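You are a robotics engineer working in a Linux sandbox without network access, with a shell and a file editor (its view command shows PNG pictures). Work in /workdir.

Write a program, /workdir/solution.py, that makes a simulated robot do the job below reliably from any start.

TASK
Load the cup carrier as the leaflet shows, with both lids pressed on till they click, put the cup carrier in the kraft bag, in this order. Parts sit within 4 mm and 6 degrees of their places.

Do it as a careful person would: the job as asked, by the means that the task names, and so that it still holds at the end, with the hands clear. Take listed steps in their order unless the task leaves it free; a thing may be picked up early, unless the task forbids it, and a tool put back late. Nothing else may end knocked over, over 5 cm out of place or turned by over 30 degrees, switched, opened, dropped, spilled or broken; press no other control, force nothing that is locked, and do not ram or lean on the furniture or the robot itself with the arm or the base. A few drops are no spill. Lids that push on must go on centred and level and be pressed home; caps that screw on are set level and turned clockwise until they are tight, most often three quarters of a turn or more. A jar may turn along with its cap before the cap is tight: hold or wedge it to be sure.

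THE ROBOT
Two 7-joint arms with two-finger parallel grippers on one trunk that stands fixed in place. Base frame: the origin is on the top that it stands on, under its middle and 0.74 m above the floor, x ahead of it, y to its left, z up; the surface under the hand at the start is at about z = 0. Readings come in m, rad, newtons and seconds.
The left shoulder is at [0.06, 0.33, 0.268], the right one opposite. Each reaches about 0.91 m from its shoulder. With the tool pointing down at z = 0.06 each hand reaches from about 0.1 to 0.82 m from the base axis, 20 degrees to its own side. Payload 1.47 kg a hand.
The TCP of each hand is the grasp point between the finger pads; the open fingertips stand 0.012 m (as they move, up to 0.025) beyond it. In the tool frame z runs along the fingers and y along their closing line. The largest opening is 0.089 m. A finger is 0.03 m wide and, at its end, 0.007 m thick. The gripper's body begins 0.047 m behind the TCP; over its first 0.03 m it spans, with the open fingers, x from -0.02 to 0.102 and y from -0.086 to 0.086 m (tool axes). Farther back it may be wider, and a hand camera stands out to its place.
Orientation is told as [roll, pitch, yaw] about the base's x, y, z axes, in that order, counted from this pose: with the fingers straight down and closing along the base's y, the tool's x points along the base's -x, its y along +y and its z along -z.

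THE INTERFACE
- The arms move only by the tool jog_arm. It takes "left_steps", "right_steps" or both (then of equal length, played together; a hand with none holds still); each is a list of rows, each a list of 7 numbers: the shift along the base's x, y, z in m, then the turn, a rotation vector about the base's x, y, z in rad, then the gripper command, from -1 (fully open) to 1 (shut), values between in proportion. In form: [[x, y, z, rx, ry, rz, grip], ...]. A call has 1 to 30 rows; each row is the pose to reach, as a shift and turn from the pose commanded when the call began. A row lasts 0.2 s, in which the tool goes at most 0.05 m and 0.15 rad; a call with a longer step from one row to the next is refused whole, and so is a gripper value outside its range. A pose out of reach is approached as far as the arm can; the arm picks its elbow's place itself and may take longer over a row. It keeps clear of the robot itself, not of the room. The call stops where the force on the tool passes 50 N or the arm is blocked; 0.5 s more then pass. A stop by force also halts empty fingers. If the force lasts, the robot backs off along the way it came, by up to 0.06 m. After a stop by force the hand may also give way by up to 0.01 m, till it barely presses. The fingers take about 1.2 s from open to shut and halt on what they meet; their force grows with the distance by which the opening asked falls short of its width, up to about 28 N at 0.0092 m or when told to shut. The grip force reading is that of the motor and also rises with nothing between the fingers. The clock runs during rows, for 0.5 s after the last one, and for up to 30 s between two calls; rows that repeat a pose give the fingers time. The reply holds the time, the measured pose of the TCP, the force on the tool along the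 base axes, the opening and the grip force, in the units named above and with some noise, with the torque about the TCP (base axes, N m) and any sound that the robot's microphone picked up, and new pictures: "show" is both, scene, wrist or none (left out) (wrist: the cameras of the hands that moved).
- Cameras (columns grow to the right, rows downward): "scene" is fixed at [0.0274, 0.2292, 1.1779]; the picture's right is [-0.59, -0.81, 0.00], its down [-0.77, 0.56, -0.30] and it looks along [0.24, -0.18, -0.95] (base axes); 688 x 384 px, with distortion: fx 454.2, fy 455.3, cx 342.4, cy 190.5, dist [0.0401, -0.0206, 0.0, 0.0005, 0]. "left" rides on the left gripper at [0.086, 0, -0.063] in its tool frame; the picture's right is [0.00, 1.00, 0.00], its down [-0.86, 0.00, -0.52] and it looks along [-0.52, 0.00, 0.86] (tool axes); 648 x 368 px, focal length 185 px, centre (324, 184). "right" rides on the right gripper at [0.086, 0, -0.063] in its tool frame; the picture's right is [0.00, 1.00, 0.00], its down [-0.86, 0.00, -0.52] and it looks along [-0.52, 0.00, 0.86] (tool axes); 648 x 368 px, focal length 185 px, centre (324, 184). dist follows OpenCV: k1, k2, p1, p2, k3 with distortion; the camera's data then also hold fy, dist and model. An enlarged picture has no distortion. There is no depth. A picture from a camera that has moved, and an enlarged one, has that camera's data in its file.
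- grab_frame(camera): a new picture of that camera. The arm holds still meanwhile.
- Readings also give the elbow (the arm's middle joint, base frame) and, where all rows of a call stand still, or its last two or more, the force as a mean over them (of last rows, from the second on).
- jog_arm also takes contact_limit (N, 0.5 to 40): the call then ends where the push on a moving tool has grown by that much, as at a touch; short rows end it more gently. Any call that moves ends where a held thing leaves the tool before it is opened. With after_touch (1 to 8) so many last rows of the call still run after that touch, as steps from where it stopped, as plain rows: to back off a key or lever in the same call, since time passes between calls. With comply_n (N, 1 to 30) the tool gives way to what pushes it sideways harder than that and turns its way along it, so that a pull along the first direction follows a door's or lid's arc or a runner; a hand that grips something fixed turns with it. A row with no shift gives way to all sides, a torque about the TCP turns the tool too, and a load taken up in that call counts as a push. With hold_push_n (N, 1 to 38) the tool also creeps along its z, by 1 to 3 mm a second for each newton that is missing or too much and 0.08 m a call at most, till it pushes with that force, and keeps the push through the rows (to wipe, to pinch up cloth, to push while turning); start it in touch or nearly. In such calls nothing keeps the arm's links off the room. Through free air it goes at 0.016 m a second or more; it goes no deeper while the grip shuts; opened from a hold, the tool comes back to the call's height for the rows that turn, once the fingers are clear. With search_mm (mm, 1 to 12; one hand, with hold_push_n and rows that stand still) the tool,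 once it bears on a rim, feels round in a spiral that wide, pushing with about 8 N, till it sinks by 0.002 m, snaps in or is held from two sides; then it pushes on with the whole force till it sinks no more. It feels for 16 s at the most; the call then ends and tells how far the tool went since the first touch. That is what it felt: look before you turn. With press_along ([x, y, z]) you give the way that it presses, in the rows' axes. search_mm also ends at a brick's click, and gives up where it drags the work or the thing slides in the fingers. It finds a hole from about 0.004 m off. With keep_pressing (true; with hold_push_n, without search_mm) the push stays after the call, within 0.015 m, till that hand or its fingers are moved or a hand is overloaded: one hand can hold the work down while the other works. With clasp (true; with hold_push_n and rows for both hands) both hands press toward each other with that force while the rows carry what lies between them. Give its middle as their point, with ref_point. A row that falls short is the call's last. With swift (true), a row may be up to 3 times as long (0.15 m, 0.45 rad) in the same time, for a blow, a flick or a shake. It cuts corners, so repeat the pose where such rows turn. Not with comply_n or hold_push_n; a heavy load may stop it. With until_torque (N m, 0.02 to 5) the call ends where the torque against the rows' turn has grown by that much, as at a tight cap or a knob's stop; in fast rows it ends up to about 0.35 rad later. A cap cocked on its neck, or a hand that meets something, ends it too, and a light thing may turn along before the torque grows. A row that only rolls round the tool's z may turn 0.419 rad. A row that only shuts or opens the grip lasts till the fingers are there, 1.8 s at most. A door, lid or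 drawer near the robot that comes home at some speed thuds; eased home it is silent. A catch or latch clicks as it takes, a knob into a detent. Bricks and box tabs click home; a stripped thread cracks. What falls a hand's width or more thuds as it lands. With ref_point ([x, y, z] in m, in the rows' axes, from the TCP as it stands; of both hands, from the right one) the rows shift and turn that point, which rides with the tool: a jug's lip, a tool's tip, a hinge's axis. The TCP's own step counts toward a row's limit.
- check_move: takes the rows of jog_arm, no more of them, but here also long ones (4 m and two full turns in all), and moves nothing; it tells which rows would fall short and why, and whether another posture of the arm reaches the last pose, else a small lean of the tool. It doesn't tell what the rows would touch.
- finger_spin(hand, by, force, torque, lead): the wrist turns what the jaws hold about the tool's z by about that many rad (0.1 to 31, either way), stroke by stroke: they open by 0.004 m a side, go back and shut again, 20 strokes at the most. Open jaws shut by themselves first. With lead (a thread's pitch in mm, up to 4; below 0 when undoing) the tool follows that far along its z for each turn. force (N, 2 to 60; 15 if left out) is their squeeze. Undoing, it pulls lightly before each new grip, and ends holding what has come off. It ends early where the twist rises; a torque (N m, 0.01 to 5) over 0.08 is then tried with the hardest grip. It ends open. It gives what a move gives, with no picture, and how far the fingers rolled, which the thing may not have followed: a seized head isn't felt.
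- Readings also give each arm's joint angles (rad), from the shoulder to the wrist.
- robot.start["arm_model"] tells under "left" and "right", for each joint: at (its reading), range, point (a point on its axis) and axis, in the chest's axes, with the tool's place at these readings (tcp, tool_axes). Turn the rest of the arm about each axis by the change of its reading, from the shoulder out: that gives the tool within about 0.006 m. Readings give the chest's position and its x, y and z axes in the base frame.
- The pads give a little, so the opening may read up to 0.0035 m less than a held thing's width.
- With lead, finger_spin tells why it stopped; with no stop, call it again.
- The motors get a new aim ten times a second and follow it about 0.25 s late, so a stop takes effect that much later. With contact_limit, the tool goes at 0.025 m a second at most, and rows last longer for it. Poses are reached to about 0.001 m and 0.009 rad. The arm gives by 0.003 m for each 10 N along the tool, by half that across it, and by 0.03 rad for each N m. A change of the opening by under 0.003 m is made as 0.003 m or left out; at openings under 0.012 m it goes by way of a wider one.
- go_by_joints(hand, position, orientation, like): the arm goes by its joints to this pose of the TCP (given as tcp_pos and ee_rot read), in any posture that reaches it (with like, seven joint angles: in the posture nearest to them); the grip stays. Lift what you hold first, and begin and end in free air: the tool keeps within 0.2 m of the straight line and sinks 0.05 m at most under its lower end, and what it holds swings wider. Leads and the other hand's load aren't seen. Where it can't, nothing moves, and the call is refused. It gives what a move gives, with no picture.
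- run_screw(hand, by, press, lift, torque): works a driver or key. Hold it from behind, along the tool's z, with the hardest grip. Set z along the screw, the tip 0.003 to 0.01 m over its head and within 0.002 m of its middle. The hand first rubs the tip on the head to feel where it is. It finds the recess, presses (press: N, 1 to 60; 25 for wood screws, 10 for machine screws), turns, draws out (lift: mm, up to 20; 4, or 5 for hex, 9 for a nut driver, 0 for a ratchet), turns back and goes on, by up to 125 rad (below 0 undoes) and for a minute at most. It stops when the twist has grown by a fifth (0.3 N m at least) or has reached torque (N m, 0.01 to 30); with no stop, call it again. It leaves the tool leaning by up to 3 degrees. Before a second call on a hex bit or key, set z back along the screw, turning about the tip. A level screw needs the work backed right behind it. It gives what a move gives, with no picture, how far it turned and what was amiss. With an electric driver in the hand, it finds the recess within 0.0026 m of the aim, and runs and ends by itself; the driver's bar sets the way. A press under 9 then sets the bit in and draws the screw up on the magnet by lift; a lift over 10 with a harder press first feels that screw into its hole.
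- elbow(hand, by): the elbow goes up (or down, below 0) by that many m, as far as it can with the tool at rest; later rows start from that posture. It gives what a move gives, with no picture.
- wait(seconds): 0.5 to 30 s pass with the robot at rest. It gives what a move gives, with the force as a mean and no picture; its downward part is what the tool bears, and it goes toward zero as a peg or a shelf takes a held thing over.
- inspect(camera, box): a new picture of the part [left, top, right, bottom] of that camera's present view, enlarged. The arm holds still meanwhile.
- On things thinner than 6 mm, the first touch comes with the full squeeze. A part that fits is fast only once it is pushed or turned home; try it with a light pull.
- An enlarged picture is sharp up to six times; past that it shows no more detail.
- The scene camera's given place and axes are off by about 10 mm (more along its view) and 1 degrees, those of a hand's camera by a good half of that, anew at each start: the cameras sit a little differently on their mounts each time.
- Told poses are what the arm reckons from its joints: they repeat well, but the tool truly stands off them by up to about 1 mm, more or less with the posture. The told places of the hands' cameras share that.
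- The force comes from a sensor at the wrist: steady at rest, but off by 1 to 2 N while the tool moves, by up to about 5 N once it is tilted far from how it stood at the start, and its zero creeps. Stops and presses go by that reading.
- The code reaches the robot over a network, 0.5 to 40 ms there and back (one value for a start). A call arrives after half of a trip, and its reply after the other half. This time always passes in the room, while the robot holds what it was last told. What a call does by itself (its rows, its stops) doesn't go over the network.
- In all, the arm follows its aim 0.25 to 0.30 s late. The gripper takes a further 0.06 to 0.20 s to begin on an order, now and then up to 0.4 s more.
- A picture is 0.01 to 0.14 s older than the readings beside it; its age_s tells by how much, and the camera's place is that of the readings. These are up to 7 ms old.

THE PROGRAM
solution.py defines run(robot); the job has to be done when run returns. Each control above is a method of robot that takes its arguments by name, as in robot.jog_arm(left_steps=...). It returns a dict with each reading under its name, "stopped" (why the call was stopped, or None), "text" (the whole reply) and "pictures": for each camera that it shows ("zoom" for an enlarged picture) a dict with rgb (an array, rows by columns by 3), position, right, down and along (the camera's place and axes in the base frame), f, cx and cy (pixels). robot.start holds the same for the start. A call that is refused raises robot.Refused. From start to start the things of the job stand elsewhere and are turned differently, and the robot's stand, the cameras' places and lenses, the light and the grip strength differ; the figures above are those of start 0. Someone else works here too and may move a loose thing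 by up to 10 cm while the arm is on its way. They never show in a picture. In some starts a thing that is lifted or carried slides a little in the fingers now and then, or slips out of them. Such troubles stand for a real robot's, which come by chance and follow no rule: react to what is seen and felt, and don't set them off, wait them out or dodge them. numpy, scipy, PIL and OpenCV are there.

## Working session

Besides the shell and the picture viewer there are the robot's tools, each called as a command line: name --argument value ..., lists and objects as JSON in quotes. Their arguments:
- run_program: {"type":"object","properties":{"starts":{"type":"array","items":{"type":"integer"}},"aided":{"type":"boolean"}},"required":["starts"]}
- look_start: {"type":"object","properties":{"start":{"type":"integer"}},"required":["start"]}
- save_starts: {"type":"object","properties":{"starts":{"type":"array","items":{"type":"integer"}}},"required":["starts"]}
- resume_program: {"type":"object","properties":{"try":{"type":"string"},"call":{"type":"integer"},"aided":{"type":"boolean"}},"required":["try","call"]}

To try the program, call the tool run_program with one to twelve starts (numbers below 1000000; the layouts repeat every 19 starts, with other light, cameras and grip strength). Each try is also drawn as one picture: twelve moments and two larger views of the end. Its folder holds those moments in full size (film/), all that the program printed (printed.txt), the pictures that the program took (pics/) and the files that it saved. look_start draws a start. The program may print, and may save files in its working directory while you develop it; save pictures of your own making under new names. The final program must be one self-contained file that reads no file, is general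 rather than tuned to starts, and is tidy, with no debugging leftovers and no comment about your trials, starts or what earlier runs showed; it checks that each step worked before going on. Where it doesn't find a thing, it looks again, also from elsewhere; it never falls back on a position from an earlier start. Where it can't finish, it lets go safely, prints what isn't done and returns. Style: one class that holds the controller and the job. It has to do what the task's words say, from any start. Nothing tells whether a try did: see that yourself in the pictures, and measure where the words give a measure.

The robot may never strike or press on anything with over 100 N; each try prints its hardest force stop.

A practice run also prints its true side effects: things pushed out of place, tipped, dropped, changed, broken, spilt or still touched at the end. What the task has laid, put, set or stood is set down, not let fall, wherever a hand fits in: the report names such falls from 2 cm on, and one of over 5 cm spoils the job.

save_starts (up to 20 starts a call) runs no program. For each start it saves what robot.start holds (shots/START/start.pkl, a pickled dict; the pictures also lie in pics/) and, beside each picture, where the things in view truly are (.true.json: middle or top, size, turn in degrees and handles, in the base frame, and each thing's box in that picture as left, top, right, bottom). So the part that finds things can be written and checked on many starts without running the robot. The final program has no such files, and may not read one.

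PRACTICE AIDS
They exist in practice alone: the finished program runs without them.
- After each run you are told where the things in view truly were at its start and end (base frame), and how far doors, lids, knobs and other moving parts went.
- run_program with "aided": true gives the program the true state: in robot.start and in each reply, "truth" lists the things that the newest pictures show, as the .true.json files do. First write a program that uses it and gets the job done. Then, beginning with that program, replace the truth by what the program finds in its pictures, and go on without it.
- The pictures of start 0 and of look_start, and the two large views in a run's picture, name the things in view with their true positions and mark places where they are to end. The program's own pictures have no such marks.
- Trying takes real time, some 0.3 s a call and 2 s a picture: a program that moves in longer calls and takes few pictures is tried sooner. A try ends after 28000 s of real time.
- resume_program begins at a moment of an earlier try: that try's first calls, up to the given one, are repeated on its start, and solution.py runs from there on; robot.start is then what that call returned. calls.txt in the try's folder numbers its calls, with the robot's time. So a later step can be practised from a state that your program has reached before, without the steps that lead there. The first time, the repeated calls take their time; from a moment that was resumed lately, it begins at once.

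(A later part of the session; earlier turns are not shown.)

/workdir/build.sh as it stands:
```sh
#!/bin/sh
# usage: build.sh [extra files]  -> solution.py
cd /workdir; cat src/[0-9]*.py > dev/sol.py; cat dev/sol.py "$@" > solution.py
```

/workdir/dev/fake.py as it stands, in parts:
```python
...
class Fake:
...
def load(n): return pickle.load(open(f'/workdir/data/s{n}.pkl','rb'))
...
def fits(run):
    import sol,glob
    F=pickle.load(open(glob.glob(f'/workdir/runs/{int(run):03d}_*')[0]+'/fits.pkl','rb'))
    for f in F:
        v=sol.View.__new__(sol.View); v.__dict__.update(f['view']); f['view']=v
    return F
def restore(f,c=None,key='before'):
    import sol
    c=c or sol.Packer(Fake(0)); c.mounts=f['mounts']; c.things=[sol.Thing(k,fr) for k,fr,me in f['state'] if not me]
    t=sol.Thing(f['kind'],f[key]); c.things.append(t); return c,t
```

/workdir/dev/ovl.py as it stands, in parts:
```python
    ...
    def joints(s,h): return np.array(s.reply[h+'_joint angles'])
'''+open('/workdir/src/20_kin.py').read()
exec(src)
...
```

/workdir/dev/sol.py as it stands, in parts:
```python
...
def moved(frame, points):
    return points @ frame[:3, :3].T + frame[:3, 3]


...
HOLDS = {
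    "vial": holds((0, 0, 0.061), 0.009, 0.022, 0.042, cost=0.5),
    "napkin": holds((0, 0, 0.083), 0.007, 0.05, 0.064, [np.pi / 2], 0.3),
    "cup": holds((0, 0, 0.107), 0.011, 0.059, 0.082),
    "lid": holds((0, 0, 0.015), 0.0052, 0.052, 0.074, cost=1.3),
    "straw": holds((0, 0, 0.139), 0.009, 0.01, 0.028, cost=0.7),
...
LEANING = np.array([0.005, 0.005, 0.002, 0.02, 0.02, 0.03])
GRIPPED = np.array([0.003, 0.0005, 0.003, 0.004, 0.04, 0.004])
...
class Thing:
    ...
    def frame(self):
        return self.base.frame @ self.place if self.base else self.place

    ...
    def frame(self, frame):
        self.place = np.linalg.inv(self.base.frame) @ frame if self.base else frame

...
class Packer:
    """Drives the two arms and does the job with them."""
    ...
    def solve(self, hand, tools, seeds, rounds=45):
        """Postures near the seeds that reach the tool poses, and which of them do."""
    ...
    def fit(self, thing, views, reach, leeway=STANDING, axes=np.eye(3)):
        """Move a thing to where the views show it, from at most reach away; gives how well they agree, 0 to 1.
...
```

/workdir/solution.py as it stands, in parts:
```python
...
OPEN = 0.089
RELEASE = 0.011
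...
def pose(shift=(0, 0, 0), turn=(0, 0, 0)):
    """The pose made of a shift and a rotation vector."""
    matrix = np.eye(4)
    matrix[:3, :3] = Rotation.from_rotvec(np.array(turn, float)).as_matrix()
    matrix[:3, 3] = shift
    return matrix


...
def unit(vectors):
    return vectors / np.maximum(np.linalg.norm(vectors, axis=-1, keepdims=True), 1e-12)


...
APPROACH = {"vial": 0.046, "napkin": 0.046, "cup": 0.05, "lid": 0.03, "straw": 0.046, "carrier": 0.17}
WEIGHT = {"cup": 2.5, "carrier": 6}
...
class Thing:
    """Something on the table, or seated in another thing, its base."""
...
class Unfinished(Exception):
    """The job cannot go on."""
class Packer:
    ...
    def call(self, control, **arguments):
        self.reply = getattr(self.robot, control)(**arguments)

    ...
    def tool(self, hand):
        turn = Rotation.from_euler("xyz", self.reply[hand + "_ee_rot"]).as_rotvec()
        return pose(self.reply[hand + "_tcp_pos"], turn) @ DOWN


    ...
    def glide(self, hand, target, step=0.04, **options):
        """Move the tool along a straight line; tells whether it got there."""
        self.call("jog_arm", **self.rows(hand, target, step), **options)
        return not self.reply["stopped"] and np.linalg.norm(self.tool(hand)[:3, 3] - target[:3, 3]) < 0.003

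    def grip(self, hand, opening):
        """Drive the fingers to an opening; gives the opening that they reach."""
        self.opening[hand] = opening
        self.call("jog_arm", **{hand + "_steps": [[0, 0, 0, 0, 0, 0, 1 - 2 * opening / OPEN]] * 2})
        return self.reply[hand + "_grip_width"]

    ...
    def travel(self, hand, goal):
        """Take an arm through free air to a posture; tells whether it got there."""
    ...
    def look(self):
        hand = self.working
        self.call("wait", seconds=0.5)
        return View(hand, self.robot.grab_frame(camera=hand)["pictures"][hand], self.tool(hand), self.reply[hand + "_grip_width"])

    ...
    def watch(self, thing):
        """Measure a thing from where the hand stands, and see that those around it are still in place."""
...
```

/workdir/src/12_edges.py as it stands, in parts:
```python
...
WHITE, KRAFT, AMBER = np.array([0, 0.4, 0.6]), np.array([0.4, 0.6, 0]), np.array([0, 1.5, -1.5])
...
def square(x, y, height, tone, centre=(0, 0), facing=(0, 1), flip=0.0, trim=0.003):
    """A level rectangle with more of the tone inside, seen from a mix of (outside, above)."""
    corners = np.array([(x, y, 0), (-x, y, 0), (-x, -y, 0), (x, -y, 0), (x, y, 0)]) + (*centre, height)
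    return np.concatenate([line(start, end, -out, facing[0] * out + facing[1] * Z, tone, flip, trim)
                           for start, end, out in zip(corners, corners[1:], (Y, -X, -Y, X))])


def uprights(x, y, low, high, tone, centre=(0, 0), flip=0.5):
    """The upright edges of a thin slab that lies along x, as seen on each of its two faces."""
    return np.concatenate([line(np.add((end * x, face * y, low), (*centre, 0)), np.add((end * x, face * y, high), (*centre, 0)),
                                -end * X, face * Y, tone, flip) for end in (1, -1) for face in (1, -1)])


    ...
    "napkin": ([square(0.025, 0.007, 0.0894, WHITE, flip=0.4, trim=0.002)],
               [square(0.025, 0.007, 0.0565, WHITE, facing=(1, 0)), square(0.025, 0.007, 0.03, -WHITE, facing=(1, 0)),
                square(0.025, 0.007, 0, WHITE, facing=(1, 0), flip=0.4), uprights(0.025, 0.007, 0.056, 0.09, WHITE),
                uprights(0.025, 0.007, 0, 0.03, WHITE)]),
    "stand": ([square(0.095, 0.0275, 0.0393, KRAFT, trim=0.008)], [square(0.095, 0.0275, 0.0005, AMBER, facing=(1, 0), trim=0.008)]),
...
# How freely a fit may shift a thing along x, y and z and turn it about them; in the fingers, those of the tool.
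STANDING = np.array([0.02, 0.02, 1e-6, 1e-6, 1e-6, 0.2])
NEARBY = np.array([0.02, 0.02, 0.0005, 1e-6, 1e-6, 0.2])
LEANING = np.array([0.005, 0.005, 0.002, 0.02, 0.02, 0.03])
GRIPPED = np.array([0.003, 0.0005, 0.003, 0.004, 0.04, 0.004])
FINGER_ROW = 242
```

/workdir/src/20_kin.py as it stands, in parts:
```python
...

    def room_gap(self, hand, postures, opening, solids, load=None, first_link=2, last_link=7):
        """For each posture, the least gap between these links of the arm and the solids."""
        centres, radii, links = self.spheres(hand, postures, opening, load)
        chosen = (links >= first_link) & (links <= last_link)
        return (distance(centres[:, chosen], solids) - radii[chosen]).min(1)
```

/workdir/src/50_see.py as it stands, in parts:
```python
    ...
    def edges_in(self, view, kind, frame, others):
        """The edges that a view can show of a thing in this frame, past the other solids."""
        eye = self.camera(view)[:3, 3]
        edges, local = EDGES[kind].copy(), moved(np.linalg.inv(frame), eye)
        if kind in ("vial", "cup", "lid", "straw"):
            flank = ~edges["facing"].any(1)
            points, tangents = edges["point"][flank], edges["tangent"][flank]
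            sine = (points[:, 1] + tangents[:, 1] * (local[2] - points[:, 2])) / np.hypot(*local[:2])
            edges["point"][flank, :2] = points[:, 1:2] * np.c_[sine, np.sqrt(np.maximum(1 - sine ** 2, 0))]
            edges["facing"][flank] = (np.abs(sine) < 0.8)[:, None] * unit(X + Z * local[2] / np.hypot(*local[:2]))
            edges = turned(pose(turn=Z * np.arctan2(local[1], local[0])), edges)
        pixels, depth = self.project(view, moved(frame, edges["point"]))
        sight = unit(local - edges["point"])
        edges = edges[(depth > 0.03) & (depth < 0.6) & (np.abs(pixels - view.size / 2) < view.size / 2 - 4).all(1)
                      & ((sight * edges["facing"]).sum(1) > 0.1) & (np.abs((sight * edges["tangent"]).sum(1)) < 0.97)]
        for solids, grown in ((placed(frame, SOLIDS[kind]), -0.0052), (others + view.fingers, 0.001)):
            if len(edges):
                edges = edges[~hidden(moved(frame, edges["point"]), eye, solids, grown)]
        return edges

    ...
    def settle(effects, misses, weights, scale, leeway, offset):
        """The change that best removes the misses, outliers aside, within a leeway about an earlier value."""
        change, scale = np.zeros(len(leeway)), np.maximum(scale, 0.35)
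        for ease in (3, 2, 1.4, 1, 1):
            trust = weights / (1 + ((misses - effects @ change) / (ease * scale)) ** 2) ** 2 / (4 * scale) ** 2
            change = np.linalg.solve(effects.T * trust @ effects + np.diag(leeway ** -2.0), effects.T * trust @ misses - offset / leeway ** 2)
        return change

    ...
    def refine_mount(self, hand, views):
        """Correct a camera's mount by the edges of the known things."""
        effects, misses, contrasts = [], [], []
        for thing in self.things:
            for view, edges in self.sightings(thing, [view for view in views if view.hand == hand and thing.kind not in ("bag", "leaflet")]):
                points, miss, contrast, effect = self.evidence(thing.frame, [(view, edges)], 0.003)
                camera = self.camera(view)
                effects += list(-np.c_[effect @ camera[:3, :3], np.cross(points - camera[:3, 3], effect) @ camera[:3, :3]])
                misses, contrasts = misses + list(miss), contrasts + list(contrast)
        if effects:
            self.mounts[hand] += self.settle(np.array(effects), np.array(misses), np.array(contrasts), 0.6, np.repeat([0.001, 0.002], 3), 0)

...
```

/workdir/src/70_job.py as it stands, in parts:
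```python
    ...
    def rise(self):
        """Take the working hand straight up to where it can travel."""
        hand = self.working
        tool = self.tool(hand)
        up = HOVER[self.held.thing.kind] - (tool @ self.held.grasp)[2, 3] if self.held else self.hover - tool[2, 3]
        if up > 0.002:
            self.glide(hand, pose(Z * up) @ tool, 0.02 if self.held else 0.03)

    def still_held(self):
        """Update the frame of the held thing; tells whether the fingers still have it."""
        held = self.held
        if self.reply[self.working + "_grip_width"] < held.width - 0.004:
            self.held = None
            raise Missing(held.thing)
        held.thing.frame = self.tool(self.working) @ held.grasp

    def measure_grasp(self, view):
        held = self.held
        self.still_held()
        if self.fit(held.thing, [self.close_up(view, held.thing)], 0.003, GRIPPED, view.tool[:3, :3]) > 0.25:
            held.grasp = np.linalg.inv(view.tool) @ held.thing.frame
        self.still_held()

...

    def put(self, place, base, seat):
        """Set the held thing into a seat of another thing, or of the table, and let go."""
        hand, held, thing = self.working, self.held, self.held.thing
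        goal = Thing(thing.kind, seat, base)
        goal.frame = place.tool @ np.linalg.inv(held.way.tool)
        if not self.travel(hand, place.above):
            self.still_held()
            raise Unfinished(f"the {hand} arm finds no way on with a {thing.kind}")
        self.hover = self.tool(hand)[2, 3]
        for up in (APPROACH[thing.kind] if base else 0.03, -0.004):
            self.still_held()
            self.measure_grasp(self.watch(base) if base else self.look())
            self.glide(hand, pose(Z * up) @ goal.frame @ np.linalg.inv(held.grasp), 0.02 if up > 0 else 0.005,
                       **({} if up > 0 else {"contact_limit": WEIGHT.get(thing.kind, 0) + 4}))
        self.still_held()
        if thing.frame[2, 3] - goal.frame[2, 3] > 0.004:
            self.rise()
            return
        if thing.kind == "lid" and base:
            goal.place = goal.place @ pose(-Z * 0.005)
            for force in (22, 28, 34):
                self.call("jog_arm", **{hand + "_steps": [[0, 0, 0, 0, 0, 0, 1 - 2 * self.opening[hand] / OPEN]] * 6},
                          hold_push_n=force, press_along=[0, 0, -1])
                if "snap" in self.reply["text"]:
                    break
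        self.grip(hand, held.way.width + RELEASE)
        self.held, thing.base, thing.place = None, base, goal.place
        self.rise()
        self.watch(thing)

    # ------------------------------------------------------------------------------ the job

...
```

```bash
cd /workdir && cat dev/lidexp.py dev/lidexp2.py; for r in 016 017 018; do echo == $r; cat runs/${r}_start0/printed.txt | cut -c1-220 | head -60; done
```

```text
import sys; sys.path.insert(0,'dev')
from fake import *; from sol import *
F=fits(15); cup=F[118]['after']; lid=F[119]['after']; tool=F[119]['view'].tool
shift=moved(cup,Z*0.115)-lid[:3,3]; print(shift,tool)
off=[float(x)*1e-3 for x in sys.argv[1:3]]; mode=sys.argv[3]
open('solution.py','w').write(f'''
import numpy as np
np.set_printoptions(precision=1,suppress=True,linewidth=200)
def run(robot):
    g=1-2*0.041/0.089; h='left'
    p0=np.array(robot.start['left_tcp_pos'])+{shift.tolist()}; off=np.array({(tool[:3,:2]@off).tolist()})*[1,1,0]
    def step(d,n=1,hold=0,**kw):
        r=robot.jog_arm(left_steps=[[*(np.array(d)*min(k+1,n)/n).tolist(),0,0,0,g] for k in range(n+hold)],**kw)
        p=np.array(r['left_tcp_pos']); f=np.array(r['left_contact_force'])
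        print((p-p0)*1e3,f,r['left_ft_torque'],'snap' in r['text'],r['stopped'] or '')
        return p,f,'snap' in r['text']
    p,f,s=step(p0+off+[0,0,0.003]-robot.start['left_tcp_pos'],3,1)
    p,f0,s=step(p0+off+[0,0,0.001]-p,1,1); f=f0
    for k in range(14):
        d=np.array([0,0,-0.0012])
        if '{mode}'=='c': d[:2]=(p0+off-p)[:2]+0.0002*(f-f0)[:2]
        if '{mode}'=='f': d[:2]=0.0004*(f-f0)[:2]
        p,f,s=step(d)
        if s or f[2]>30: break
    print([(t['name'],t['centre'],t['tilt']) for t in robot.grab_frame(camera='left')['truth'] if 'lid' in t['name'] or 'green' in t['name']])
''')
import sys; sys.path.insert(0,'dev')
from fake import *; from sol import *
F=fits(15); cup=F[118]['after']; lid=F[119]['after']; tool=F[119]['view'].tool
shift=moved(cup,Z*0.115)-lid[:3,3]
open('solution.py','w').write(f'''
import numpy as np
np.set_printoptions(precision=1,suppress=True,linewidth=200)
def run(robot):
    g=1-2*0.041/0.089; h='left'; A=np.array({(tool[:3,:3]).tolist()}); A[:,2]=[0,0,1]; A[2,:2]=0
    p0=np.array(robot.start['left_tcp_pos'])+{shift.tolist()}
    def step(d,n=1,hold=0,**kw):
        r=robot.jog_arm(left_steps=[[*(np.array(d)*min(k+1,n)/n).tolist(),0,0,0,g] for k in range(n+hold)],**kw)
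        return np.array(r['left_tcp_pos']),np.array(r['left_contact_force']),np.array(r['left_ft_torque']),r
    p=np.array(robot.start['left_tcp_pos'])
    for o in [(0,0),(1,0),(-1,0),(0,1),(0,-1),(2,0),(-2,0),(0,2),(0,-2),(3,0),(0,3),(0,0)]:
        off=A@np.r_[o,0]*1e-3
        for i in range(2): p,f,t,r=step(p0+off+[0,0,0.003]-p,2,1)
        r=robot.wait(seconds=0.5); t0=np.array(r['left_ft_torque']); f0=np.array(r['left_contact_force']); pa=np.array(r['left_tcp_pos'])
        p,f,t,r=step([0,0,-0.006],6,2)
        r=robot.wait(seconds=0.5); t=np.array(r['left_ft_torque'])-t0; f=np.array(r['left_contact_force'])-f0
        print(o,(pa-p0)@A*1e3,(p-p0)@A*1e3,f@A,t@A*1e3,'at',np.cross(f,t)@A/(f@f)*1e3 if f[2]>1 else '',[t['tilt'] for t in robot.grab_frame(camera='left')['truth'] if 'lid' in t['name']])
        p,f,t,r=step([0,0,0.006],2)
''')
== 016
[0.2 0.2 3.2] [ 0.1 -0.5  0.3] [0.07, 0.02, 0.02] False 
[0.3 0.3 0.9] [ 0.1 -0.4  0.3] [0.05, 0.01, 0.02] False 
[ 0.3  0.3 -0.2] [-0.1 -0.1  0.5] [0.01, -0.01, 0.03] False 
[-0.5 -0.6 -1.1] [ 0.3 -0.3  0.3] [0.04, 0.04, 0.02] False 
[ 0.1  0.2 -2.4] [-0.2 -0.5  0.4] [0.06, -0.03, 0.01] False 
[ 0.   0.4 -3.5] [ 0.2 -0.2  0.6] [0.0, 0.01, 0.02] False 
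[-0.1 -0.7 -3.8] [0.4 0.1 2.2] [0.05, -0.05, 0.02] False 
[ 0.2 -0.6 -3.8] [-0.1 -0.1  3.3] [0.03, -0.01, 0.02] False 
[ 0.1 -0.4 -3.9] [ 0.2 -0.2  6. ] [0.05, 0.0, 0.02] False 
[ 0.1 -0.5 -4. ] [-0.1  0.2  7.2] [0.09, 0.0, 0.01] False 
[-0.1 -0.4 -4. ] [0.3 0.  8.5] [0.1, -0.03, 0.01] False 
[-0.1  0.1 -3.9] [-0.3 -1.   9.3] [0.03, 0.01, 0.03] False 
[-0.1 -0.1 -4. ] [-0.1 -0.2 10.7] [0.03, 0.07, 0.01] False 
[ 0.  -0.3 -4. ] [-0.8  0.1 12.3] [0.09, 0.02, 0.01] False 
[-0.1 -0.2 -4. ] [-0.2  0.1 13.6] [0.08, 0.02, 0.01] False 
[ 0.1 -0.7 -4.1] [-0.6  0.7 16.5] [0.14, 0.02, 0.02] False 
[('green tea cup', [0.31, -0.19, 0.069], 0), ('sip lid', [0.31, -0.191, 0.133], 0), ('sip lid', [0.007, 0.131, 0.01], 0)]
== 017
[0. 0. 0.] 1 0 [] [0. 0. 0. 0. 0. 0.] [0. 0. 0.] [0. 0. 0. 0. 0. 0.]
[ 0.  0. 80.] 4 0 [] [ 0.1  0.6 -0.1 -2.   0.   2. ] [0.  0.3 0.1] [0.  0.3 0.1 0.  0.  2. ]
[  0.   0. -80.] 4 0 [] [ 0.2 -0.4  0.5  0.   1.   0. ] [ 0.1 -0.1  0.1] [ 0.1 -0.2  0.2  0.   0.   0. ]
[ 0.  0. 80.] 4 0 [] [ 0.3  0.6 -0.2  0.   0.   2. ] [ 0.5  0.7 -0.1] [ 0.5  0.6 -0.1  0.   0.   2. ]
[  0.   0. -80.] 16 0 [] [0.4 0.1 0.  0.  0.  0. ] [0.8 0.3 0.2] [0.8 0.3 0.2 0.  0.  2. ]
[  0.   0. -10.] 2 0 [] [ 0.1  0.8 -0.1  0.   0.   0. ] [0.3 0.6 0.4] [0.3 0.6 0.4 0.  0.  2. ]
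[1. 0. 0.] 1 0 [] [0.3 0.  0.3 0.  0.  2. ] [0.2 0.  0.3] [0.2 0.  0.3 0.  0.  2. ]
[1. 0. 0.] 1 0 [] [0.7 0.4 0.3 0.  0.  2. ] [0.6 0.4 0.2] [0.6 0.4 0.2 0.  0.  2. ]
[-1.  0.  0.] 1 0 [] [ 0.1 -0.1  0.1  0.   0.   0. ] [ 0.3 -0.1  0.1] [ 0.3 -0.1  0.1  0.   0.   2. ]
[-1.  0.  0.] 1 0 [] [0.4 0.6 0.  0.  0.  0. ] [0.5 0.6 0. ] [0.4 0.6 0.  0.  0.  0. ]
[0. 1. 0.] 1 0 [] [ 0.4 -0.4  0.   0.   0.   0. ] [ 0.4 -0.4  0. ] [ 0.4 -0.4  0.   0.   0.   2. ]
[ 0. -1.  0.] 1 0 [] [0.4 0.6 0.  0.  0.  0. ] [0.5 0.6 0. ] [0.5 0.6 0.  0.  0.  2. ]
[  0.   0. -10.] 2 0 ['contact_limit'] [0.5 0.3 0.1 0.  0.  0. ] [0.6 0.3 0.1] [0.6 0.3 0.2 0.  0.  0. ]
[ 0.  0. 20.] 4 0 ['contact_limit'] [0.5 0.6 0.4 0.  0.  0. ] [ 0.5  0.6 -0.1] [0.5 0.6 0.  0.  0.  2. ]
[  0.   0. -20.] 4 0 ['contact_limit'] [ 0.3  0.6 -0.5  0.   0.   0. ] [0.3 0.5 0. ] [ 0.3  0.5 -0.1  0.   0.   0. ]
[ 0.  0. 20.] 4 3 [] [0.4 0.3 0.2 0.  0.  0. ] [0.4 0.3 0.1] [0.4 0.3 0.1 0.  0.  0. ]
[  0.   0. -20.] 20 0 [] [ 0.1  0.3 -0.1  0.   0.   0. ] [0.2 0.2 0.2] [0.2 0.2 0.2 0.  0.  0. ]
== 018
(0, 0) [0.6 0.2 3. ] [ 0.5  0.3 -3. ] [-0.2  0.   0. ] [0. 0. 0.] at  [0, 0]
(1, 0) [ 0.3 -0.8  2.9] [ 0.6 -0.4 -3.2] [-0.5  0.1  0.2] [-11.1  19.4  10. ] at  [0, 0]
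(-1, 0) [-1.5 -0.6  2.2] [-0.9 -0.3 -0. ] [-0.4 -0.2  4.8] [ -8.5 149.7  10. ] at [31.   1.6  2.6] [0, 0]
(0, 1) [0.1 0.7 3.3] [ 0.5  0.6 -2.8] [ 0.1 -0.1 -0.7] [ 33.3 -22.1   0. ] at  [0, 0]
(0, -1) [ 0.3 -1.6  3.5] [ 1.  -1.2 -0. ] [-0.8  0.3  5. ] [-127.5  -83.4  -40. ] at [-15.8  26.   -3.9] [0, 0]
(2, 0) [2.4 0.3 3. ] [ 2.4  0.3 -0.1] [-1.2 -0.2  4.2] [-38.7 -58.3 -10. ] at [-12.9   9.1  -3.3] [1, 0]
(-2, 0) [-1.7 -0.4  2.8] [-1.2  0.2  0.1] [-0.2 -0.1  4. ] [ 13.7 147.    0. ] at [36.6 -3.4  1.7] [0, 0]
(0, 2) [0.3 2.3 3.2] [ 0.7  2.5 -0.1] [ 0.2 -0.2  4.6] [158.1 -33.   10. ] at [ -7.  -34.1  -1.6] [0, 0]
(0, -2) [ 0.2 -1.7  2.6] [ 0.3 -1.4 -0. ] [-0.6 -0.4  3.6] [-75.   49.8 -10. ] at [12.9 20.4  4.7] [0, 0]
(3, 0) [ 3.3 -0.4  3. ] [ 3.2  1.  -0.8] [-0.7 -0.6  4.1] [  44.5 -113.6   10. ] at [-26.  -10.7  -5.9] [1, 0]
(0, 3) [-0.5  3.4  3.2] [0.6 3.8 0.3] [-0.1 -0.2  3.8] [74.8 58.3 10. ] at [ 15.4 -19.7  -0.4] [0, 0]
(0, 0) [-0.5  0.4  3.6] [0.2 0.4 0.1] [-0.1 -0.1  3.2] [-50.   69.3 -10. ] at [21.5 15.7  0.8] [0, 0]
```

```bash
cd /workdir && cat > /tmp/t1.py <<'E'
import sys,time; sys.path.insert(0,'dev')
from fake import *; from sol import *
import sol
F=fits(15)
def mk(K,floor):
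    def settle(effects, misses, weights, scale, leeway, offset):
        change, scale = np.zeros(len(leeway)), np.maximum(scale, floor)
        for ease in (3, 2, 1.4, 1, 1):
            trust = weights / (1 + ((misses - effects @ change) / (ease * scale)) ** 2) ** 2 / (K * scale) ** 2
            change = np.linalg.solve(effects.T * trust @ effects + np.diag(leeway ** -2.0), effects.T * trust @ misses - offset / leeway ** 2)
        return change
    return staticmethod(settle)
c=Packer(Fake(0))
for i,f in enumerate(F):
    if f['view'].focal<190 or not (np.allclose(f['leeway'],GRIPPED) or np.allclose(f['leeway'],LEANING)): continue
    o=[]
    for K,mult in ((4,1),(2,1),(1,1),(1,2),(0.5,2)):
        Packer.settle=mk(K,0.35)
        c,t=restore(f,c); L=f['leeway']*[1,1,1,mult,mult,1]
        for rep in range(2): q=c.fit(t,[f['view']],f['reach'],L,f['axes'])
        o.append('%.1f q%.2f'%(np.degrees(np.arccos(min(1,t.frame[2,2]))),q))
    print(i,f['kind'],'H' if np.allclose(f['leeway'],GRIPPED) else 'z',' | '.join(o))
E
python3 /tmp/t1.py
```

```text
7 vial H 0.3 q0.71 | 0.5 q0.71 | 0.6 q0.71 | 0.6 q0.71 | 0.6 q0.71
13 vial H 0.6 q0.57 | 1.1 q0.58 | 1.3 q0.57 | 1.3 q0.58 | 1.4 q0.57
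18 vial H 0.2 q0.71 | 0.2 q0.72 | 0.3 q0.72 | 0.4 q0.71 | 0.4 q0.71
23 vial z 0.0 q0.82 | 0.2 q0.83 | 0.2 q0.83 | 0.2 q0.83 | 0.1 q0.83
30 vial H 0.4 q0.59 | 0.7 q0.59 | 0.8 q0.59 | 0.8 q0.59 | 0.8 q0.59
35 vial H 0.3 q0.48 | 0.7 q0.48 | 0.8 q0.48 | 0.8 q0.48 | 0.8 q0.48
39 vial H 0.6 q0.66 | 0.9 q0.65 | 0.9 q0.65 | 0.9 q0.65 | 0.9 q0.66
42 vial z 0.1 q0.67 | 0.3 q0.68 | 0.4 q0.68 | 0.5 q0.68 | 0.4 q0.68
43 napkin z 0.4 q0.79 | 0.4 q0.79 | 0.3 q0.79 | 0.3 q0.79 | 0.3 q0.79
45 napkin z 0.4 q0.81 | 0.5 q0.81 | 0.6 q0.81 | 0.8 q0.81 | 0.9 q0.81
46 napkin H 0.5 q0.42 | 0.4 q0.40 | 1.1 q0.62 | 7.8 q0.88 | 2.2 q0.61
49 napkin H 0.5 q0.48 | 1.2 q0.45 | 7.6 q0.54 | 7.7 q0.52 | 7.4 q0.58
52 napkin H 0.3 q0.46 | 1.2 q0.46 | 1.0 q0.52 | 1.0 q0.51 | 1.0 q0.61
54 napkin z 0.1 q0.76 | 0.1 q0.76 | 0.1 q0.76 | 0.2 q0.76 | 0.1 q0.76
68 cup H 0.1 q0.78 | 0.2 q0.77 | 0.2 q0.77 | 0.2 q0.77 | 0.2 q0.77
74 cup H 0.6 q0.81 | 0.6 q0.81 | 0.6 q0.81 | 0.6 q0.81 | 0.6 q0.81
78 cup H 0.2 q0.81 | 0.2 q0.81 | 0.1 q0.81 | 0.1 q0.82 | 0.1 q0.82
83 cup z 0.1 q0.93 | 0.1 q0.93 | 0.1 q0.93 | 0.1 q0.93 | 0.1 q0.93
93 cup H 0.2 q0.82 | 0.2 q0.82 | 0.2 q0.82 | 0.2 q0.82 | 0.2 q0.82
98 cup H 0.0 q0.77 | 0.1 q0.78 | 0.1 q0.78 | 0.1 q0.78 | 0.1 q0.78
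102 cup H 0.1 q0.85 | 0.1 q0.85 | 0.1 q0.85 | 0.1 q0.85 | 0.1 q0.85
106 cup z 0.2 q0.93 | 0.2 q0.93 | 0.2 q0.93 | 0.2 q0.93 | 0.2 q0.93
113 lid H 0.7 q0.69 | 1.1 q0.69 | 1.2 q0.69 | 1.2 q0.69 | 1.3 q0.69
115 cup z 0.3 q0.92 | 0.3 q0.92 | 0.3 q0.92 | 0.3 q0.92 | 0.3 q0.92
116 lid H 1.1 q0.50 | 1.4 q0.50 | 1.5 q0.50 | 1.6 q0.50 | 1.8 q0.50
118 cup z 0.2 q0.83 | 0.1 q0.83 | 0.0 q0.83 | 0.0 q0.83 | 0.0 q0.83
119 lid H 0.5 q0.56 | 0.7 q0.56 | 0.7 q0.56 | 0.7 q0.56 | 0.8 q0.56
122 lid z 0.1 q0.53 | 0.9 q0.60 | 5.7 q0.68 | 7.1 q0.70 | 7.6 q0.70
125 lid z 0.1 q0.58 | 1.2 q0.61 | 6.1 q0.71 | 6.7 q0.72 | 6.7 q0.72
128 lid z 0.2 q0.52 | 1.7 q0.63 | 5.4 q0.64 | 6.4 q0.64 | 6.5 q0.64
129 lid H 0.8 q0.54 | 5.4 q0.65 | 5.8 q0.64 | 5.8 q0.64 | 5.9 q0.64
131 cup z 0.2 q0.92 | 0.2 q0.92 | 0.2 q0.92 | 0.2 q0.92 | 0.2 q0.92
132 lid H 1.0 q0.44 | 5.8 q0.54 | 6.5 q0.53 | 6.6 q0.53 | 6.6 q0.53
134 cup z 0.2 q0.85 | 0.1 q0.86 | 0.0 q0.86 | 0.0 q0.86 | 0.0 q0.86
135 lid H 0.3 q0.49 | 4.5 q0.57 | 5.4 q0.57 | 5.5 q0.57 | 5.6 q0.56
138 lid z 0.4 q0.66 | 0.6 q0.66 | 0.8 q0.66 | 0.8 q0.65 | 0.8 q0.65
```

```bash
cd /workdir && cat dev/show.py; python3 dev/show.py 15 45 46 49 52 113 119
```

```text
import sys; sys.path.insert(0,'dev')
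from fake import *
F=fits(sys.argv[1]); ims=[]
import cv2
for i in map(int,sys.argv[2:]):
    c,t=restore(F[i],key='after'); v=F[i]['view']; im=overlay(c,v,[t],scale=min(1,648/max(v.size))); cv2.putText(im,'#%d %s %.2f f%d'%(i,t.kind,F[i]['q'],v.focal),(4,14),0,0.5,(0,255,255),1); ims.append(im)
sheet(ims,3)
```

View /tmp/o.png

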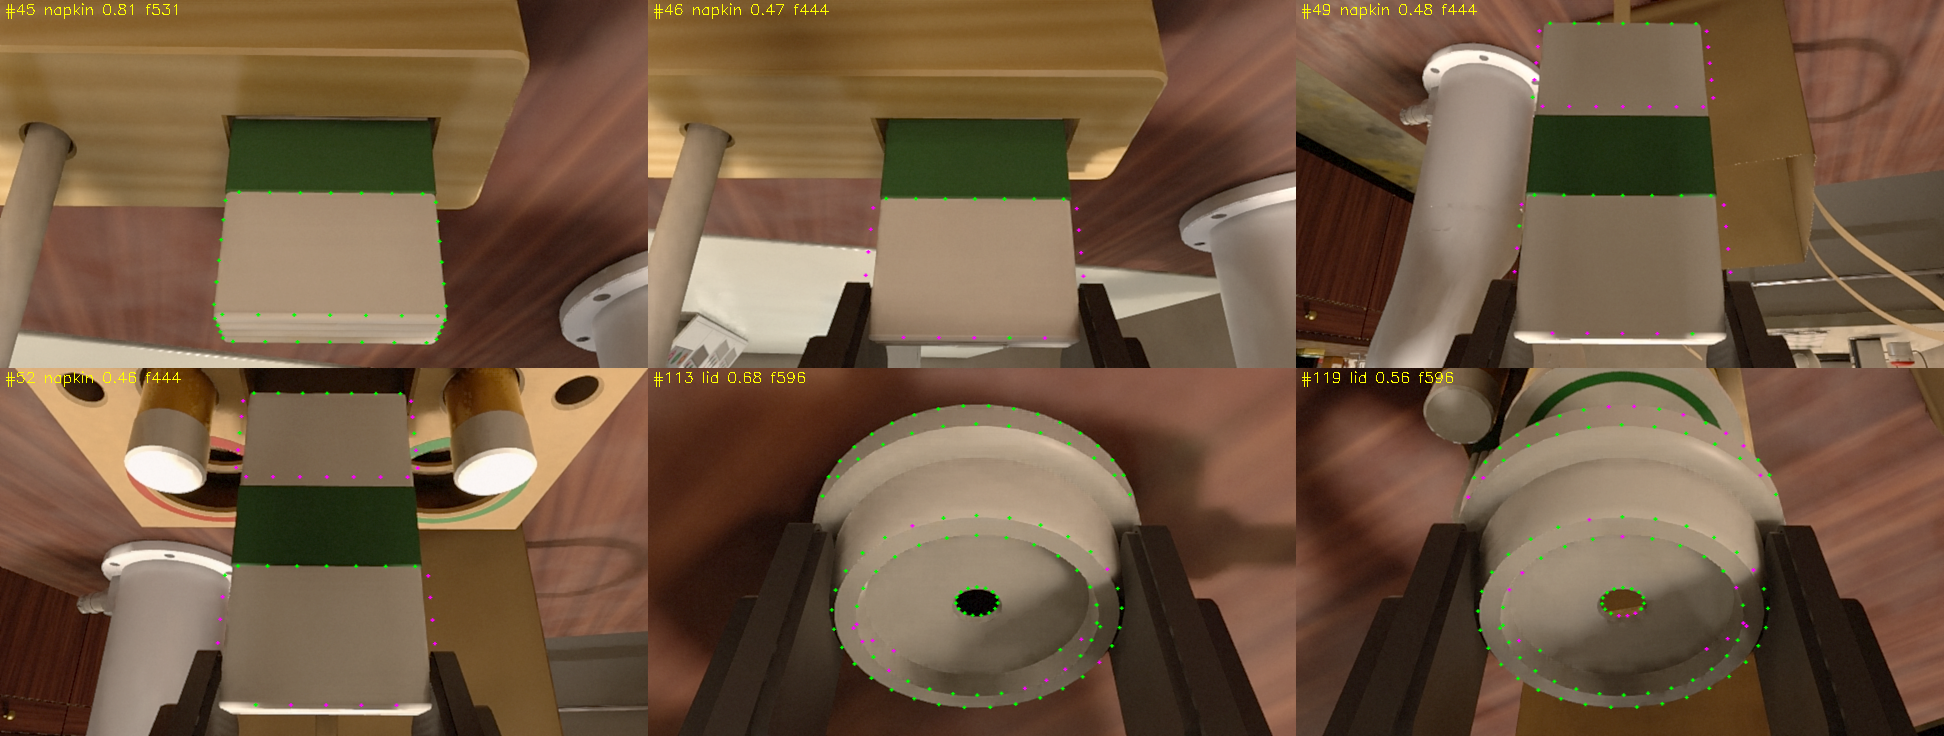

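```bash
cd /workdir && python3 - <<'E'
import re
def sub(path,a,b,n=1):
    s=open(path).read(); assert s.count(a)>=1,(path,a); open(path,'w').write(s.replace(a,b) if n==0 else s.replace(a,b,n))
sub('src/20_kin.py','first_link=2','first_link=3')
sub('src/12_edges.py','square(0.025, 0.007, 0.03, -WHITE','square(0.025, 0.007, 0.0335, -WHITE')
sub('src/12_edges.py','uprights(0.025, 0.007, 0, 0.03, WHITE)','uprights(0.025, 0.007, 0, 0.0335, WHITE)')
sub('src/50_see.py','''        if kind in ("vial", "cup", "lid", "straw"):
''','''        if kind == "napkin" and self.held and self.held.thing.kind == kind:
            edges["point"][:, 0] *= self.held.width / self.held.way.width
        if kind in ("vial", "cup", "lid", "straw"):
''')
sub('src/50_see.py','/ (4 * scale) ** 2','/ scale ** 2')
sub('src/50_see.py','0.6, np.repeat([0.001, 0.002], 3), 0)','0.6, np.repeat([0.0003, 0.0006], 3), 0)')
sub('src/12_edges.py','''STANDING = np.array([0.02, 0.02, 1e-6, 1e-6, 1e-6, 0.2])
NEARBY = np.array([0.02, 0.02, 0.0005, 1e-6, 1e-6, 0.2])
LEANING = np.array([0.005, 0.005, 0.002, 0.02, 0.02, 0.03])
GRIPPED = np.array([0.003, 0.0005, 0.003, 0.004, 0.04, 0.004])''','''STANDING = np.array([0.005, 0.005, 1e-6, 1e-6, 1e-6, 0.05])
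NEARBY = np.array([0.005, 0.005, 0.00015, 1e-6, 1e-6, 0.05])
LEANING = np.array([0.002, 0.002, 0.001, 0.025, 0.025, 0.01])
GRIPPED = np.array([0.0015, 0.00015, 0.0015, 0.001, 0.03, 0.001])''')
E
./build.sh dev/trace.py; cat > /tmp/t2.py <<'E'
import sys,time; sys.path.insert(0,'dev')
from fake import *; from sol import *
F=fits(15)
c=Packer(Fake(0))
for i in (46,49,52):
  f=F[i]
  for w in (0.046,0.0468,0.0475):
    c,t=restore(f,c); c.held=SimpleNamespace(thing=t,width=w,way=HOLDS['napkin'][0])
    q=c.fit(t,[f['view']],f['reach'],GRIPPED,f['axes'])
    tr=[x for x in f['truth'] if 'napkin' in x['name']][0]
    print(i,w,'%.2f'%q,np.degrees(np.arccos(min(1,t.frame[2,2]))),(moved(t.frame,Z*0.045)-tr['centre'])*1e3,tr['tilt'])
print(json.dumps([t for t in load(0)['truth'] if 'bag' in t['name'] or 'goal' in t['name']][:2]))
E
python3 /tmp/t2.py; cat dev/g1.py | head -40
```

```text
46 0.046 0.72 0.13447255486112467 [-0.229  0.06   0.681] 0
46 0.0468 0.66 0.932292968911583 [-0.516  1.253  0.361] 0
46 0.0475 0.57 0.16512496045497335 [-1.047  3.002 -0.729] 0
49 0.046 0.83 0.6558150708927202 [0.478 0.854 0.975] 0
49 0.0468 0.75 0.0977294894236965 [-0.122 -0.789 -0.224] 0
49 0.0475 0.75 0.7638743618614261 [-0.421 -1.659 -0.587] 0
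52 0.046 0.85 0.9420886314263521 [0.492 0.469 0.661] 0
52 0.0468 0.80 0.28070945121210816 [-0.087 -1.184 -0.49 ] 0
52 0.0475 0.74 0.6577088288324976 [-0.456 -2.099 -0.935] 0
[{"name": "kraft bag", "centre": [0.259, -0.41, 0.075], "corners": [[0.165, -0.28, 0.027], [0.165, -0.54, 0.0], [0.345, -0.54, 0.0], [0.345, -0.28, 0.0]], "top_z": 0.265}]
import sys,time; sys.path.insert(0,'dev')
from fake import *; import sol; from sol import *
cv2.setNumThreads(1)
def zoomed():
    L=pickle.load(open('runs/006_start5/log.pkl','rb')); c=Packer(Fake(5)); c.things=truths(load(5)['truth']); V=[]
    for l in L:
        if l['hand']=='right' and not l['name'].startswith(('hand','pole')):
            c.reply=l['read']; V.append(View('right',l['pic'],c.tool('right'),OPEN))
    x=np.load('dev/x5r.npy'); c.mounts['right']=np.r_[x[3:6],x[:3]]
    return c,V
def curves(sets,kinds,reach=0.003):
    for k in kinds:
        full=EDGES[k]; cs=CURVES[k][0]+CURVES[k][1]
        for i,cv in enumerate(cs):
            EDGES[k]=cv; A=[];M=[];W=[]
            for c,V in sets:
                for t in c.all(k):
                    for v,e in c.sightings(t,V):
                        w=turned(t.frame,e); m,con,ef=c.match(v,w,reach); ef=ef@t.frame[:3,:3]
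                        lev=np.abs(e['tangent'][:,2])<0.5
                        if k=='leaflet': A.append(np.c_[-(ef*e['rise']).sum(1),ef[:,2]])
                        else:
                            out=unit(np.cross(e['tangent'],Z)); out[~lev]=-e['rise'][~lev]
                            if k in('vial','cup','lid','straw'): out=unit(e['point']*[1,1,0])
                            A.append(np.c_[(ef*out).sum(1),ef[:,2]*lev])
                        M.append(m);W.append(con)
            if not A: print(k,i,'unseen'); continue
            A=np.vstack(A);M=np.concatenate(M);W=np.concatenate(W)
            d=c.settle(A,M,W,0.7,np.array([0.01,0.01]),0); r=M-A@d
            p=cv['point']
            print('%s %d z %.4f r %.4f: dr %+.2f dz %+.2f mm  n %d con %.2f inl %.2f'%(k,i,p[0,2],np.hypot(*p[0,:2]),d[0]*1e3,d[1]*1e3,len(M),W.mean(),np.mean((abs(r)<1)*(W>0.15))))
        EDGES[k]=full
if __name__=='__main__':
    if sys.argv[1]=='z':
        c,V=zoomed(); print(c.mounts['right']*1e3)
        for i in range(3): c.refine_mount('right',V); print(c.mounts['right']*1e3)
        curves([(c,[v for v in V if v.focal>200])],sys.argv[2:] or CURVES)
    else:
        sets=[]
        for n in range(0,19,3):
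```

```bash
cd /workdir && python3 - <<'E'
def sub(path,a,b,n=1):
    s=open(path).read(); assert s.count(a)>=1,(path,a); open(path,'w').write(s.replace(a,b,n))
sub('src/50_see.py','self.held.width / self.held.way.width','self.held.width / 0.0504')
s=open('src/70_job.py').read()
a=s.index('    def put(self'); b=s.index('    # ------------------------------------------------------------------------------ the job')
s=s[:a]+'''    def felt(self):
        """The force and the torque on the working hand at rest."""
        self.call("wait", seconds=0.5)
        return np.array([self.reply[self.working + name] for name in ("_contact_force", "_ft_torque")])

    def lower(self, tool):
        """Let the held thing down until it bears on something; tells whether that is at this tool pose."""
        hand = self.working
        self.glide(hand, pose(-Z * 0.002) @ tool, 0.005, contact_limit=WEIGHT.get(self.held.thing.kind, 0) + 4)
        return self.tool(hand)[2, 3] - tool[2, 3] < 0.004

    def press_on(self, tool):
        """Ease the held lid over the rim that it meets at this tool pose and press it; tells whether it clicked."""
        hand = self.working
        for _ in range(8):
            for _ in range(2):
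                self.glide(hand, pose(Z * 0.003) @ tool, 0.01)
            free = self.felt()
            self.glide(hand, pose(-Z * 0.003) @ tool, 0.0015)
            force, torque = self.felt() - free
            if force[2] < 2:
                break
            caught = np.cross(force, torque) + (force @ force) * (self.tool(hand) @ self.held.grasp - self.tool(hand))[:3, 3] * -1
            tool[:2, 3] = self.tool(hand)[:2, 3] + 0.001 * unit(caught[:2])
        else:
            return False
        for force in (22, 28, 34):
            self.call("jog_arm", **{hand + "_steps": [[0, 0, 0, 0, 0, 0, 1 - 2 * self.opening[hand] / OPEN]] * 6},
                      hold_push_n=force, press_along=[0, 0, -1])
            if "snap" in self.reply["text"]:
                return True
        return False

    def put(self, place, base, seat):
        """Set the held thing into a seat of another thing, or of the table, and let go."""
        hand, held, thing = self.working, self.held, self.held.thing
        goal = Thing(thing.kind, seat, base)
        goal.frame = place.tool @ np.linalg.inv(held.way.tool)
        if not self.travel(hand, place.above):
            self.still_held()
            raise Unfinished(f"the {hand} arm finds no way on with a {thing.kind}")
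        self.hover = self.tool(hand)[2, 3]
        for near in (False, True):
            if near:
                self.glide(hand, pose(Z * (APPROACH[thing.kind] if base else 0.03)) @ goal.frame @ np.linalg.inv(held.grasp), 0.02)
            self.still_held()
            self.measure_grasp(self.watch(base) if base else self.look())
        pressed = thing.kind == "lid" and base
        if not (self.press_on if pressed else self.lower)(goal.frame @ np.linalg.inv(held.grasp)):
            self.rise()
            return
        self.grip(hand, held.way.width + RELEASE)
        self.held, thing.base, thing.place = None, base, goal.place @ pose(-Z * 0.005 * bool(pressed))
        self.rise()
        self.watch(thing)

'''+s[b:]
open('src/70_job.py','w').write(s)
E
./build.sh dev/trace.py; python3 -c "import ast;ast.parse(open('solution.py').read())"
```

```text
(no output)
```

run_program --starts '[0,1,2,3]' --aided true

```text
start 0: the program ran to its end; ended at 508 s after 445 calls; force stops 0; side effects: none; picture: runs/019_start0/film.png
truly, at the start (base frame, m): cup carrier middle [0.266, -0.155, 0.089], turned -19.0 degrees; black tea cup middle [0.265, 0.016, 0.058], turned -67.0 degrees; syrup vial middle [0.437, 0.349, 0.035], turned 159.0 degrees; green tea cup middle [0.176, 0.116, 0.058], turned 2.0 degrees; syrup vial middle [0.171, 0.26, 0.035], turned -115.0 degrees; paper-wrapped straw middle [0.409, 0.272, 0.08], turned -74.0 degrees; paper-wrapped straw middle [0.361, 0.258, 0.08], turned -74.0 degrees; napkin bundle middle [0.289, 0.238, 0.05], turned -164.0 degrees; sip lid middle [0.406, 0.027, 0.01], turned -129.0 degrees; sip lid middle [0.007, 0.131, 0.01], turned -161.0 degrees; kraft bag middle [0.259, -0.41, 0.075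]
truly, at the end (base frame, m): cup carrier middle [0.255, -0.411, 0.089], turned -90.0 degrees; black tea cup middle [0.239, -0.36, 0.07], turned -7.0 degrees; syrup vial middle [0.292, -0.46, 0.047], turned 54.0 degrees; green tea cup middle [0.238, -0.464, 0.07], turned 18.0 degrees; syrup vial middle [0.292, -0.363, 0.047], turned -11.0 degrees; paper-wrapped straw middle [0.294, -0.336, 0.087], turned 60.0 degrees; paper-wrapped straw middle [0.291, -0.492, 0.087], turned 165.0 degrees; napkin bundle middle [0.292, -0.411, 0.057], turned -89.0 degrees; sip lid middle [0.238, -0.464, 0.132], turned 172.0 degrees; sip lid middle [0.239, -0.36, 0.132], turned 64.0 degrees; kraft bag middle [0.258, -0.41, 0.07]

start 1: the program ran to its end; ended at 513 s after 442 calls; force stops 0; side effects: none; picture: runs/019_start1/film.png
truly, at the start (base frame, m): cup carrier middle [0.315, -0.249, 0.089], turned -103.0 degrees; black tea cup middle [0.352, -0.047, 0.058], turned 69.0 degrees; syrup vial middle [0.094, 0.166, 0.035], turned -49.0 degrees; green tea cup middle [0.244, 0.286, 0.058], turned -59.0 degrees; syrup vial middle [0.365, 0.191, 0.035], turned -105.0 degrees; paper-wrapped straw middle [0.423, 0.115, 0.08], turned -84.0 degrees; paper-wrapped straw middle [0.373, 0.109, 0.08], turned -84.0 degrees; napkin bundle middle [0.298, 0.101, 0.05], turned -174.0 degrees; sip lid middle [0.075, -0.171, 0.01], turned 110.0 degrees; sip lid middle [0.24, -0.079, 0.01], turned 123.0 degrees; kraft bag middle [0.259, -0.51, 0.075]
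truly, at the end (base frame, m): cup carrier middle [0.256, -0.512, 0.089], turned 91.0 degrees; black tea cup middle [0.273, -0.563, 0.07], turned -153.0 degrees; syrup vial middle [0.22, -0.562, 0.047], turned -123.0 degrees; green tea cup middle [0.271, -0.46, 0.07], turned 1.0 degrees; syrup vial middle [0.218, -0.464, 0.047], turned 105.0 degrees; paper-wrapped straw middle [0.213, -0.436, 0.087], turned 166.0 degrees; paper-wrapped straw middle [0.218, -0.598, 0.087], turned 77.0 degrees; napkin bundle middle [0.216, -0.513, 0.057], turned -89.0 degrees; sip lid middle [0.271, -0.46, 0.132], turned 7.0 degrees; sip lid middle [0.273, -0.563, 0.132], turned 19.0 degrees; kraft bag middle [0.258, -0.51, 0.07]

start 2: the program ran to its end; ended at 347 s after 302 calls; force stops 0; side effects: none; picture: runs/019_start2/film.png
truly, at the start (base frame, m): cup carrier middle [0.355, 0.156, 0.089], turned 92.0 degrees; black tea cup middle [0.358, 0.468, 0.058], turned -86.0 degrees; syrup vial middle [0.149, 0.658, 0.035], turned 158.0 degrees; green tea cup middle [0.271, 0.47, 0.058], turned -2.0 degrees; syrup vial middle [0.083, 0.692, 0.035], turned 158.0 degrees; paper-wrapped straw middle [0.19, 0.447, 0.08], turned -117.0 degrees; paper-wrapped straw middle [0.145, 0.469, 0.08], turned -117.0 degrees; napkin bundle middle [0.078, 0.503, 0.05], turned 153.0 degrees; sip lid middle [0.236, 0.059, 0.01], turned -91.0 degrees; sip lid middle [0.146, 0.244, 0.01], turned 157.0 degrees; kraft bag middle [0.259, -0.11, 0.075]
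truly, at the end (base frame, m): cup carrier middle [0.356, 0.156, 0.089], turned 92.0 degrees; black tea cup middle [0.375, 0.482, 0.026], turned -50.0 degrees; syrup vial middle [0.321, 0.105, 0.047], turned -156.0 degrees; green tea cup middle [0.374, 0.105, 0.069], turned -165.0 degrees; syrup vial middle [0.317, 0.203, 0.047], turned 161.0 degrees; paper-wrapped straw middle [0.19, 0.447, 0.08], turned -117.0 degrees; paper-wrapped straw middle [0.145, 0.469, 0.08], turned -117.0 degrees; napkin bundle middle [0.319, 0.155, 0.057], turned -88.0 degrees; sip lid middle [0.236, 0.059, 0.01], turned -91.0 degrees; sip lid middle [0.146, 0.244, 0.01], turned 157.0 degrees; kraft bag middle [0.259, -0.11, 0.075]; leaflet middle [0.576, 0.312, 0.133], turned -82.0 degrees; straw stand middle [0.123, 0.481, 0.02], turned 153.0 degrees
find again cup 206
find again cup 257
Not finished: a cup is gone

start 3: the program ran to its end; ended at 497 s after 446 calls; force stops 0; side effects: none; picture: runs/019_start3/film.png
truly, at the start (base frame, m): cup carrier middle [0.237, 0.211, 0.089], turned 16.0 degrees; black tea cup middle [0.408, 0.359, 0.058], turned -55.0 degrees; syrup vial middle [0.078, 0.554, 0.035], turned 159.0 degrees; green tea cup middle [0.302, 0.668, 0.058], turned -52.0 degrees; syrup vial middle [0.129, 0.588, 0.035], turned 80.0 degrees; paper-wrapped straw middle [0.356, 0.529, 0.08], turned -59.0 degrees; paper-wrapped straw middle [0.314, 0.503, 0.08], turned -59.0 degrees; napkin bundle middle [0.249, 0.464, 0.05], turned -149.0 degrees; sip lid middle [0.177, 0.356, 0.01], turned -164.0 degrees; sip lid middle [0.077, 0.682, 0.01], turned 15.0 degrees; kraft bag middle [0.259, -0.11, 0.075]
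truly, at the end (base frame, m): cup carrier middle [0.256, -0.111, 0.089], turned 91.0 degrees; black tea cup middle [0.274, -0.163, 0.07], turned -54.0 degrees; syrup vial middle [0.218, -0.063, 0.047], turned 175.0 degrees; green tea cup middle [0.272, -0.059, 0.07], turned 68.0 degrees; syrup vial middle [0.22, -0.16, 0.047], turned -37.0 degrees; paper-wrapped straw middle [0.219, -0.193, 0.087], turned -150.0 degrees; paper-wrapped straw middle [0.218, -0.032, 0.087], turned 105.0 degrees; napkin bundle middle [0.217, -0.111, 0.057], turned 90.0 degrees; sip lid middle [0.272, -0.059, 0.132], turned -73.0 degrees; sip lid middle [0.274, -0.163, 0.132], turned 136.0 degrees; kraft bag middle [0.258, -0.109, 0.07]
```

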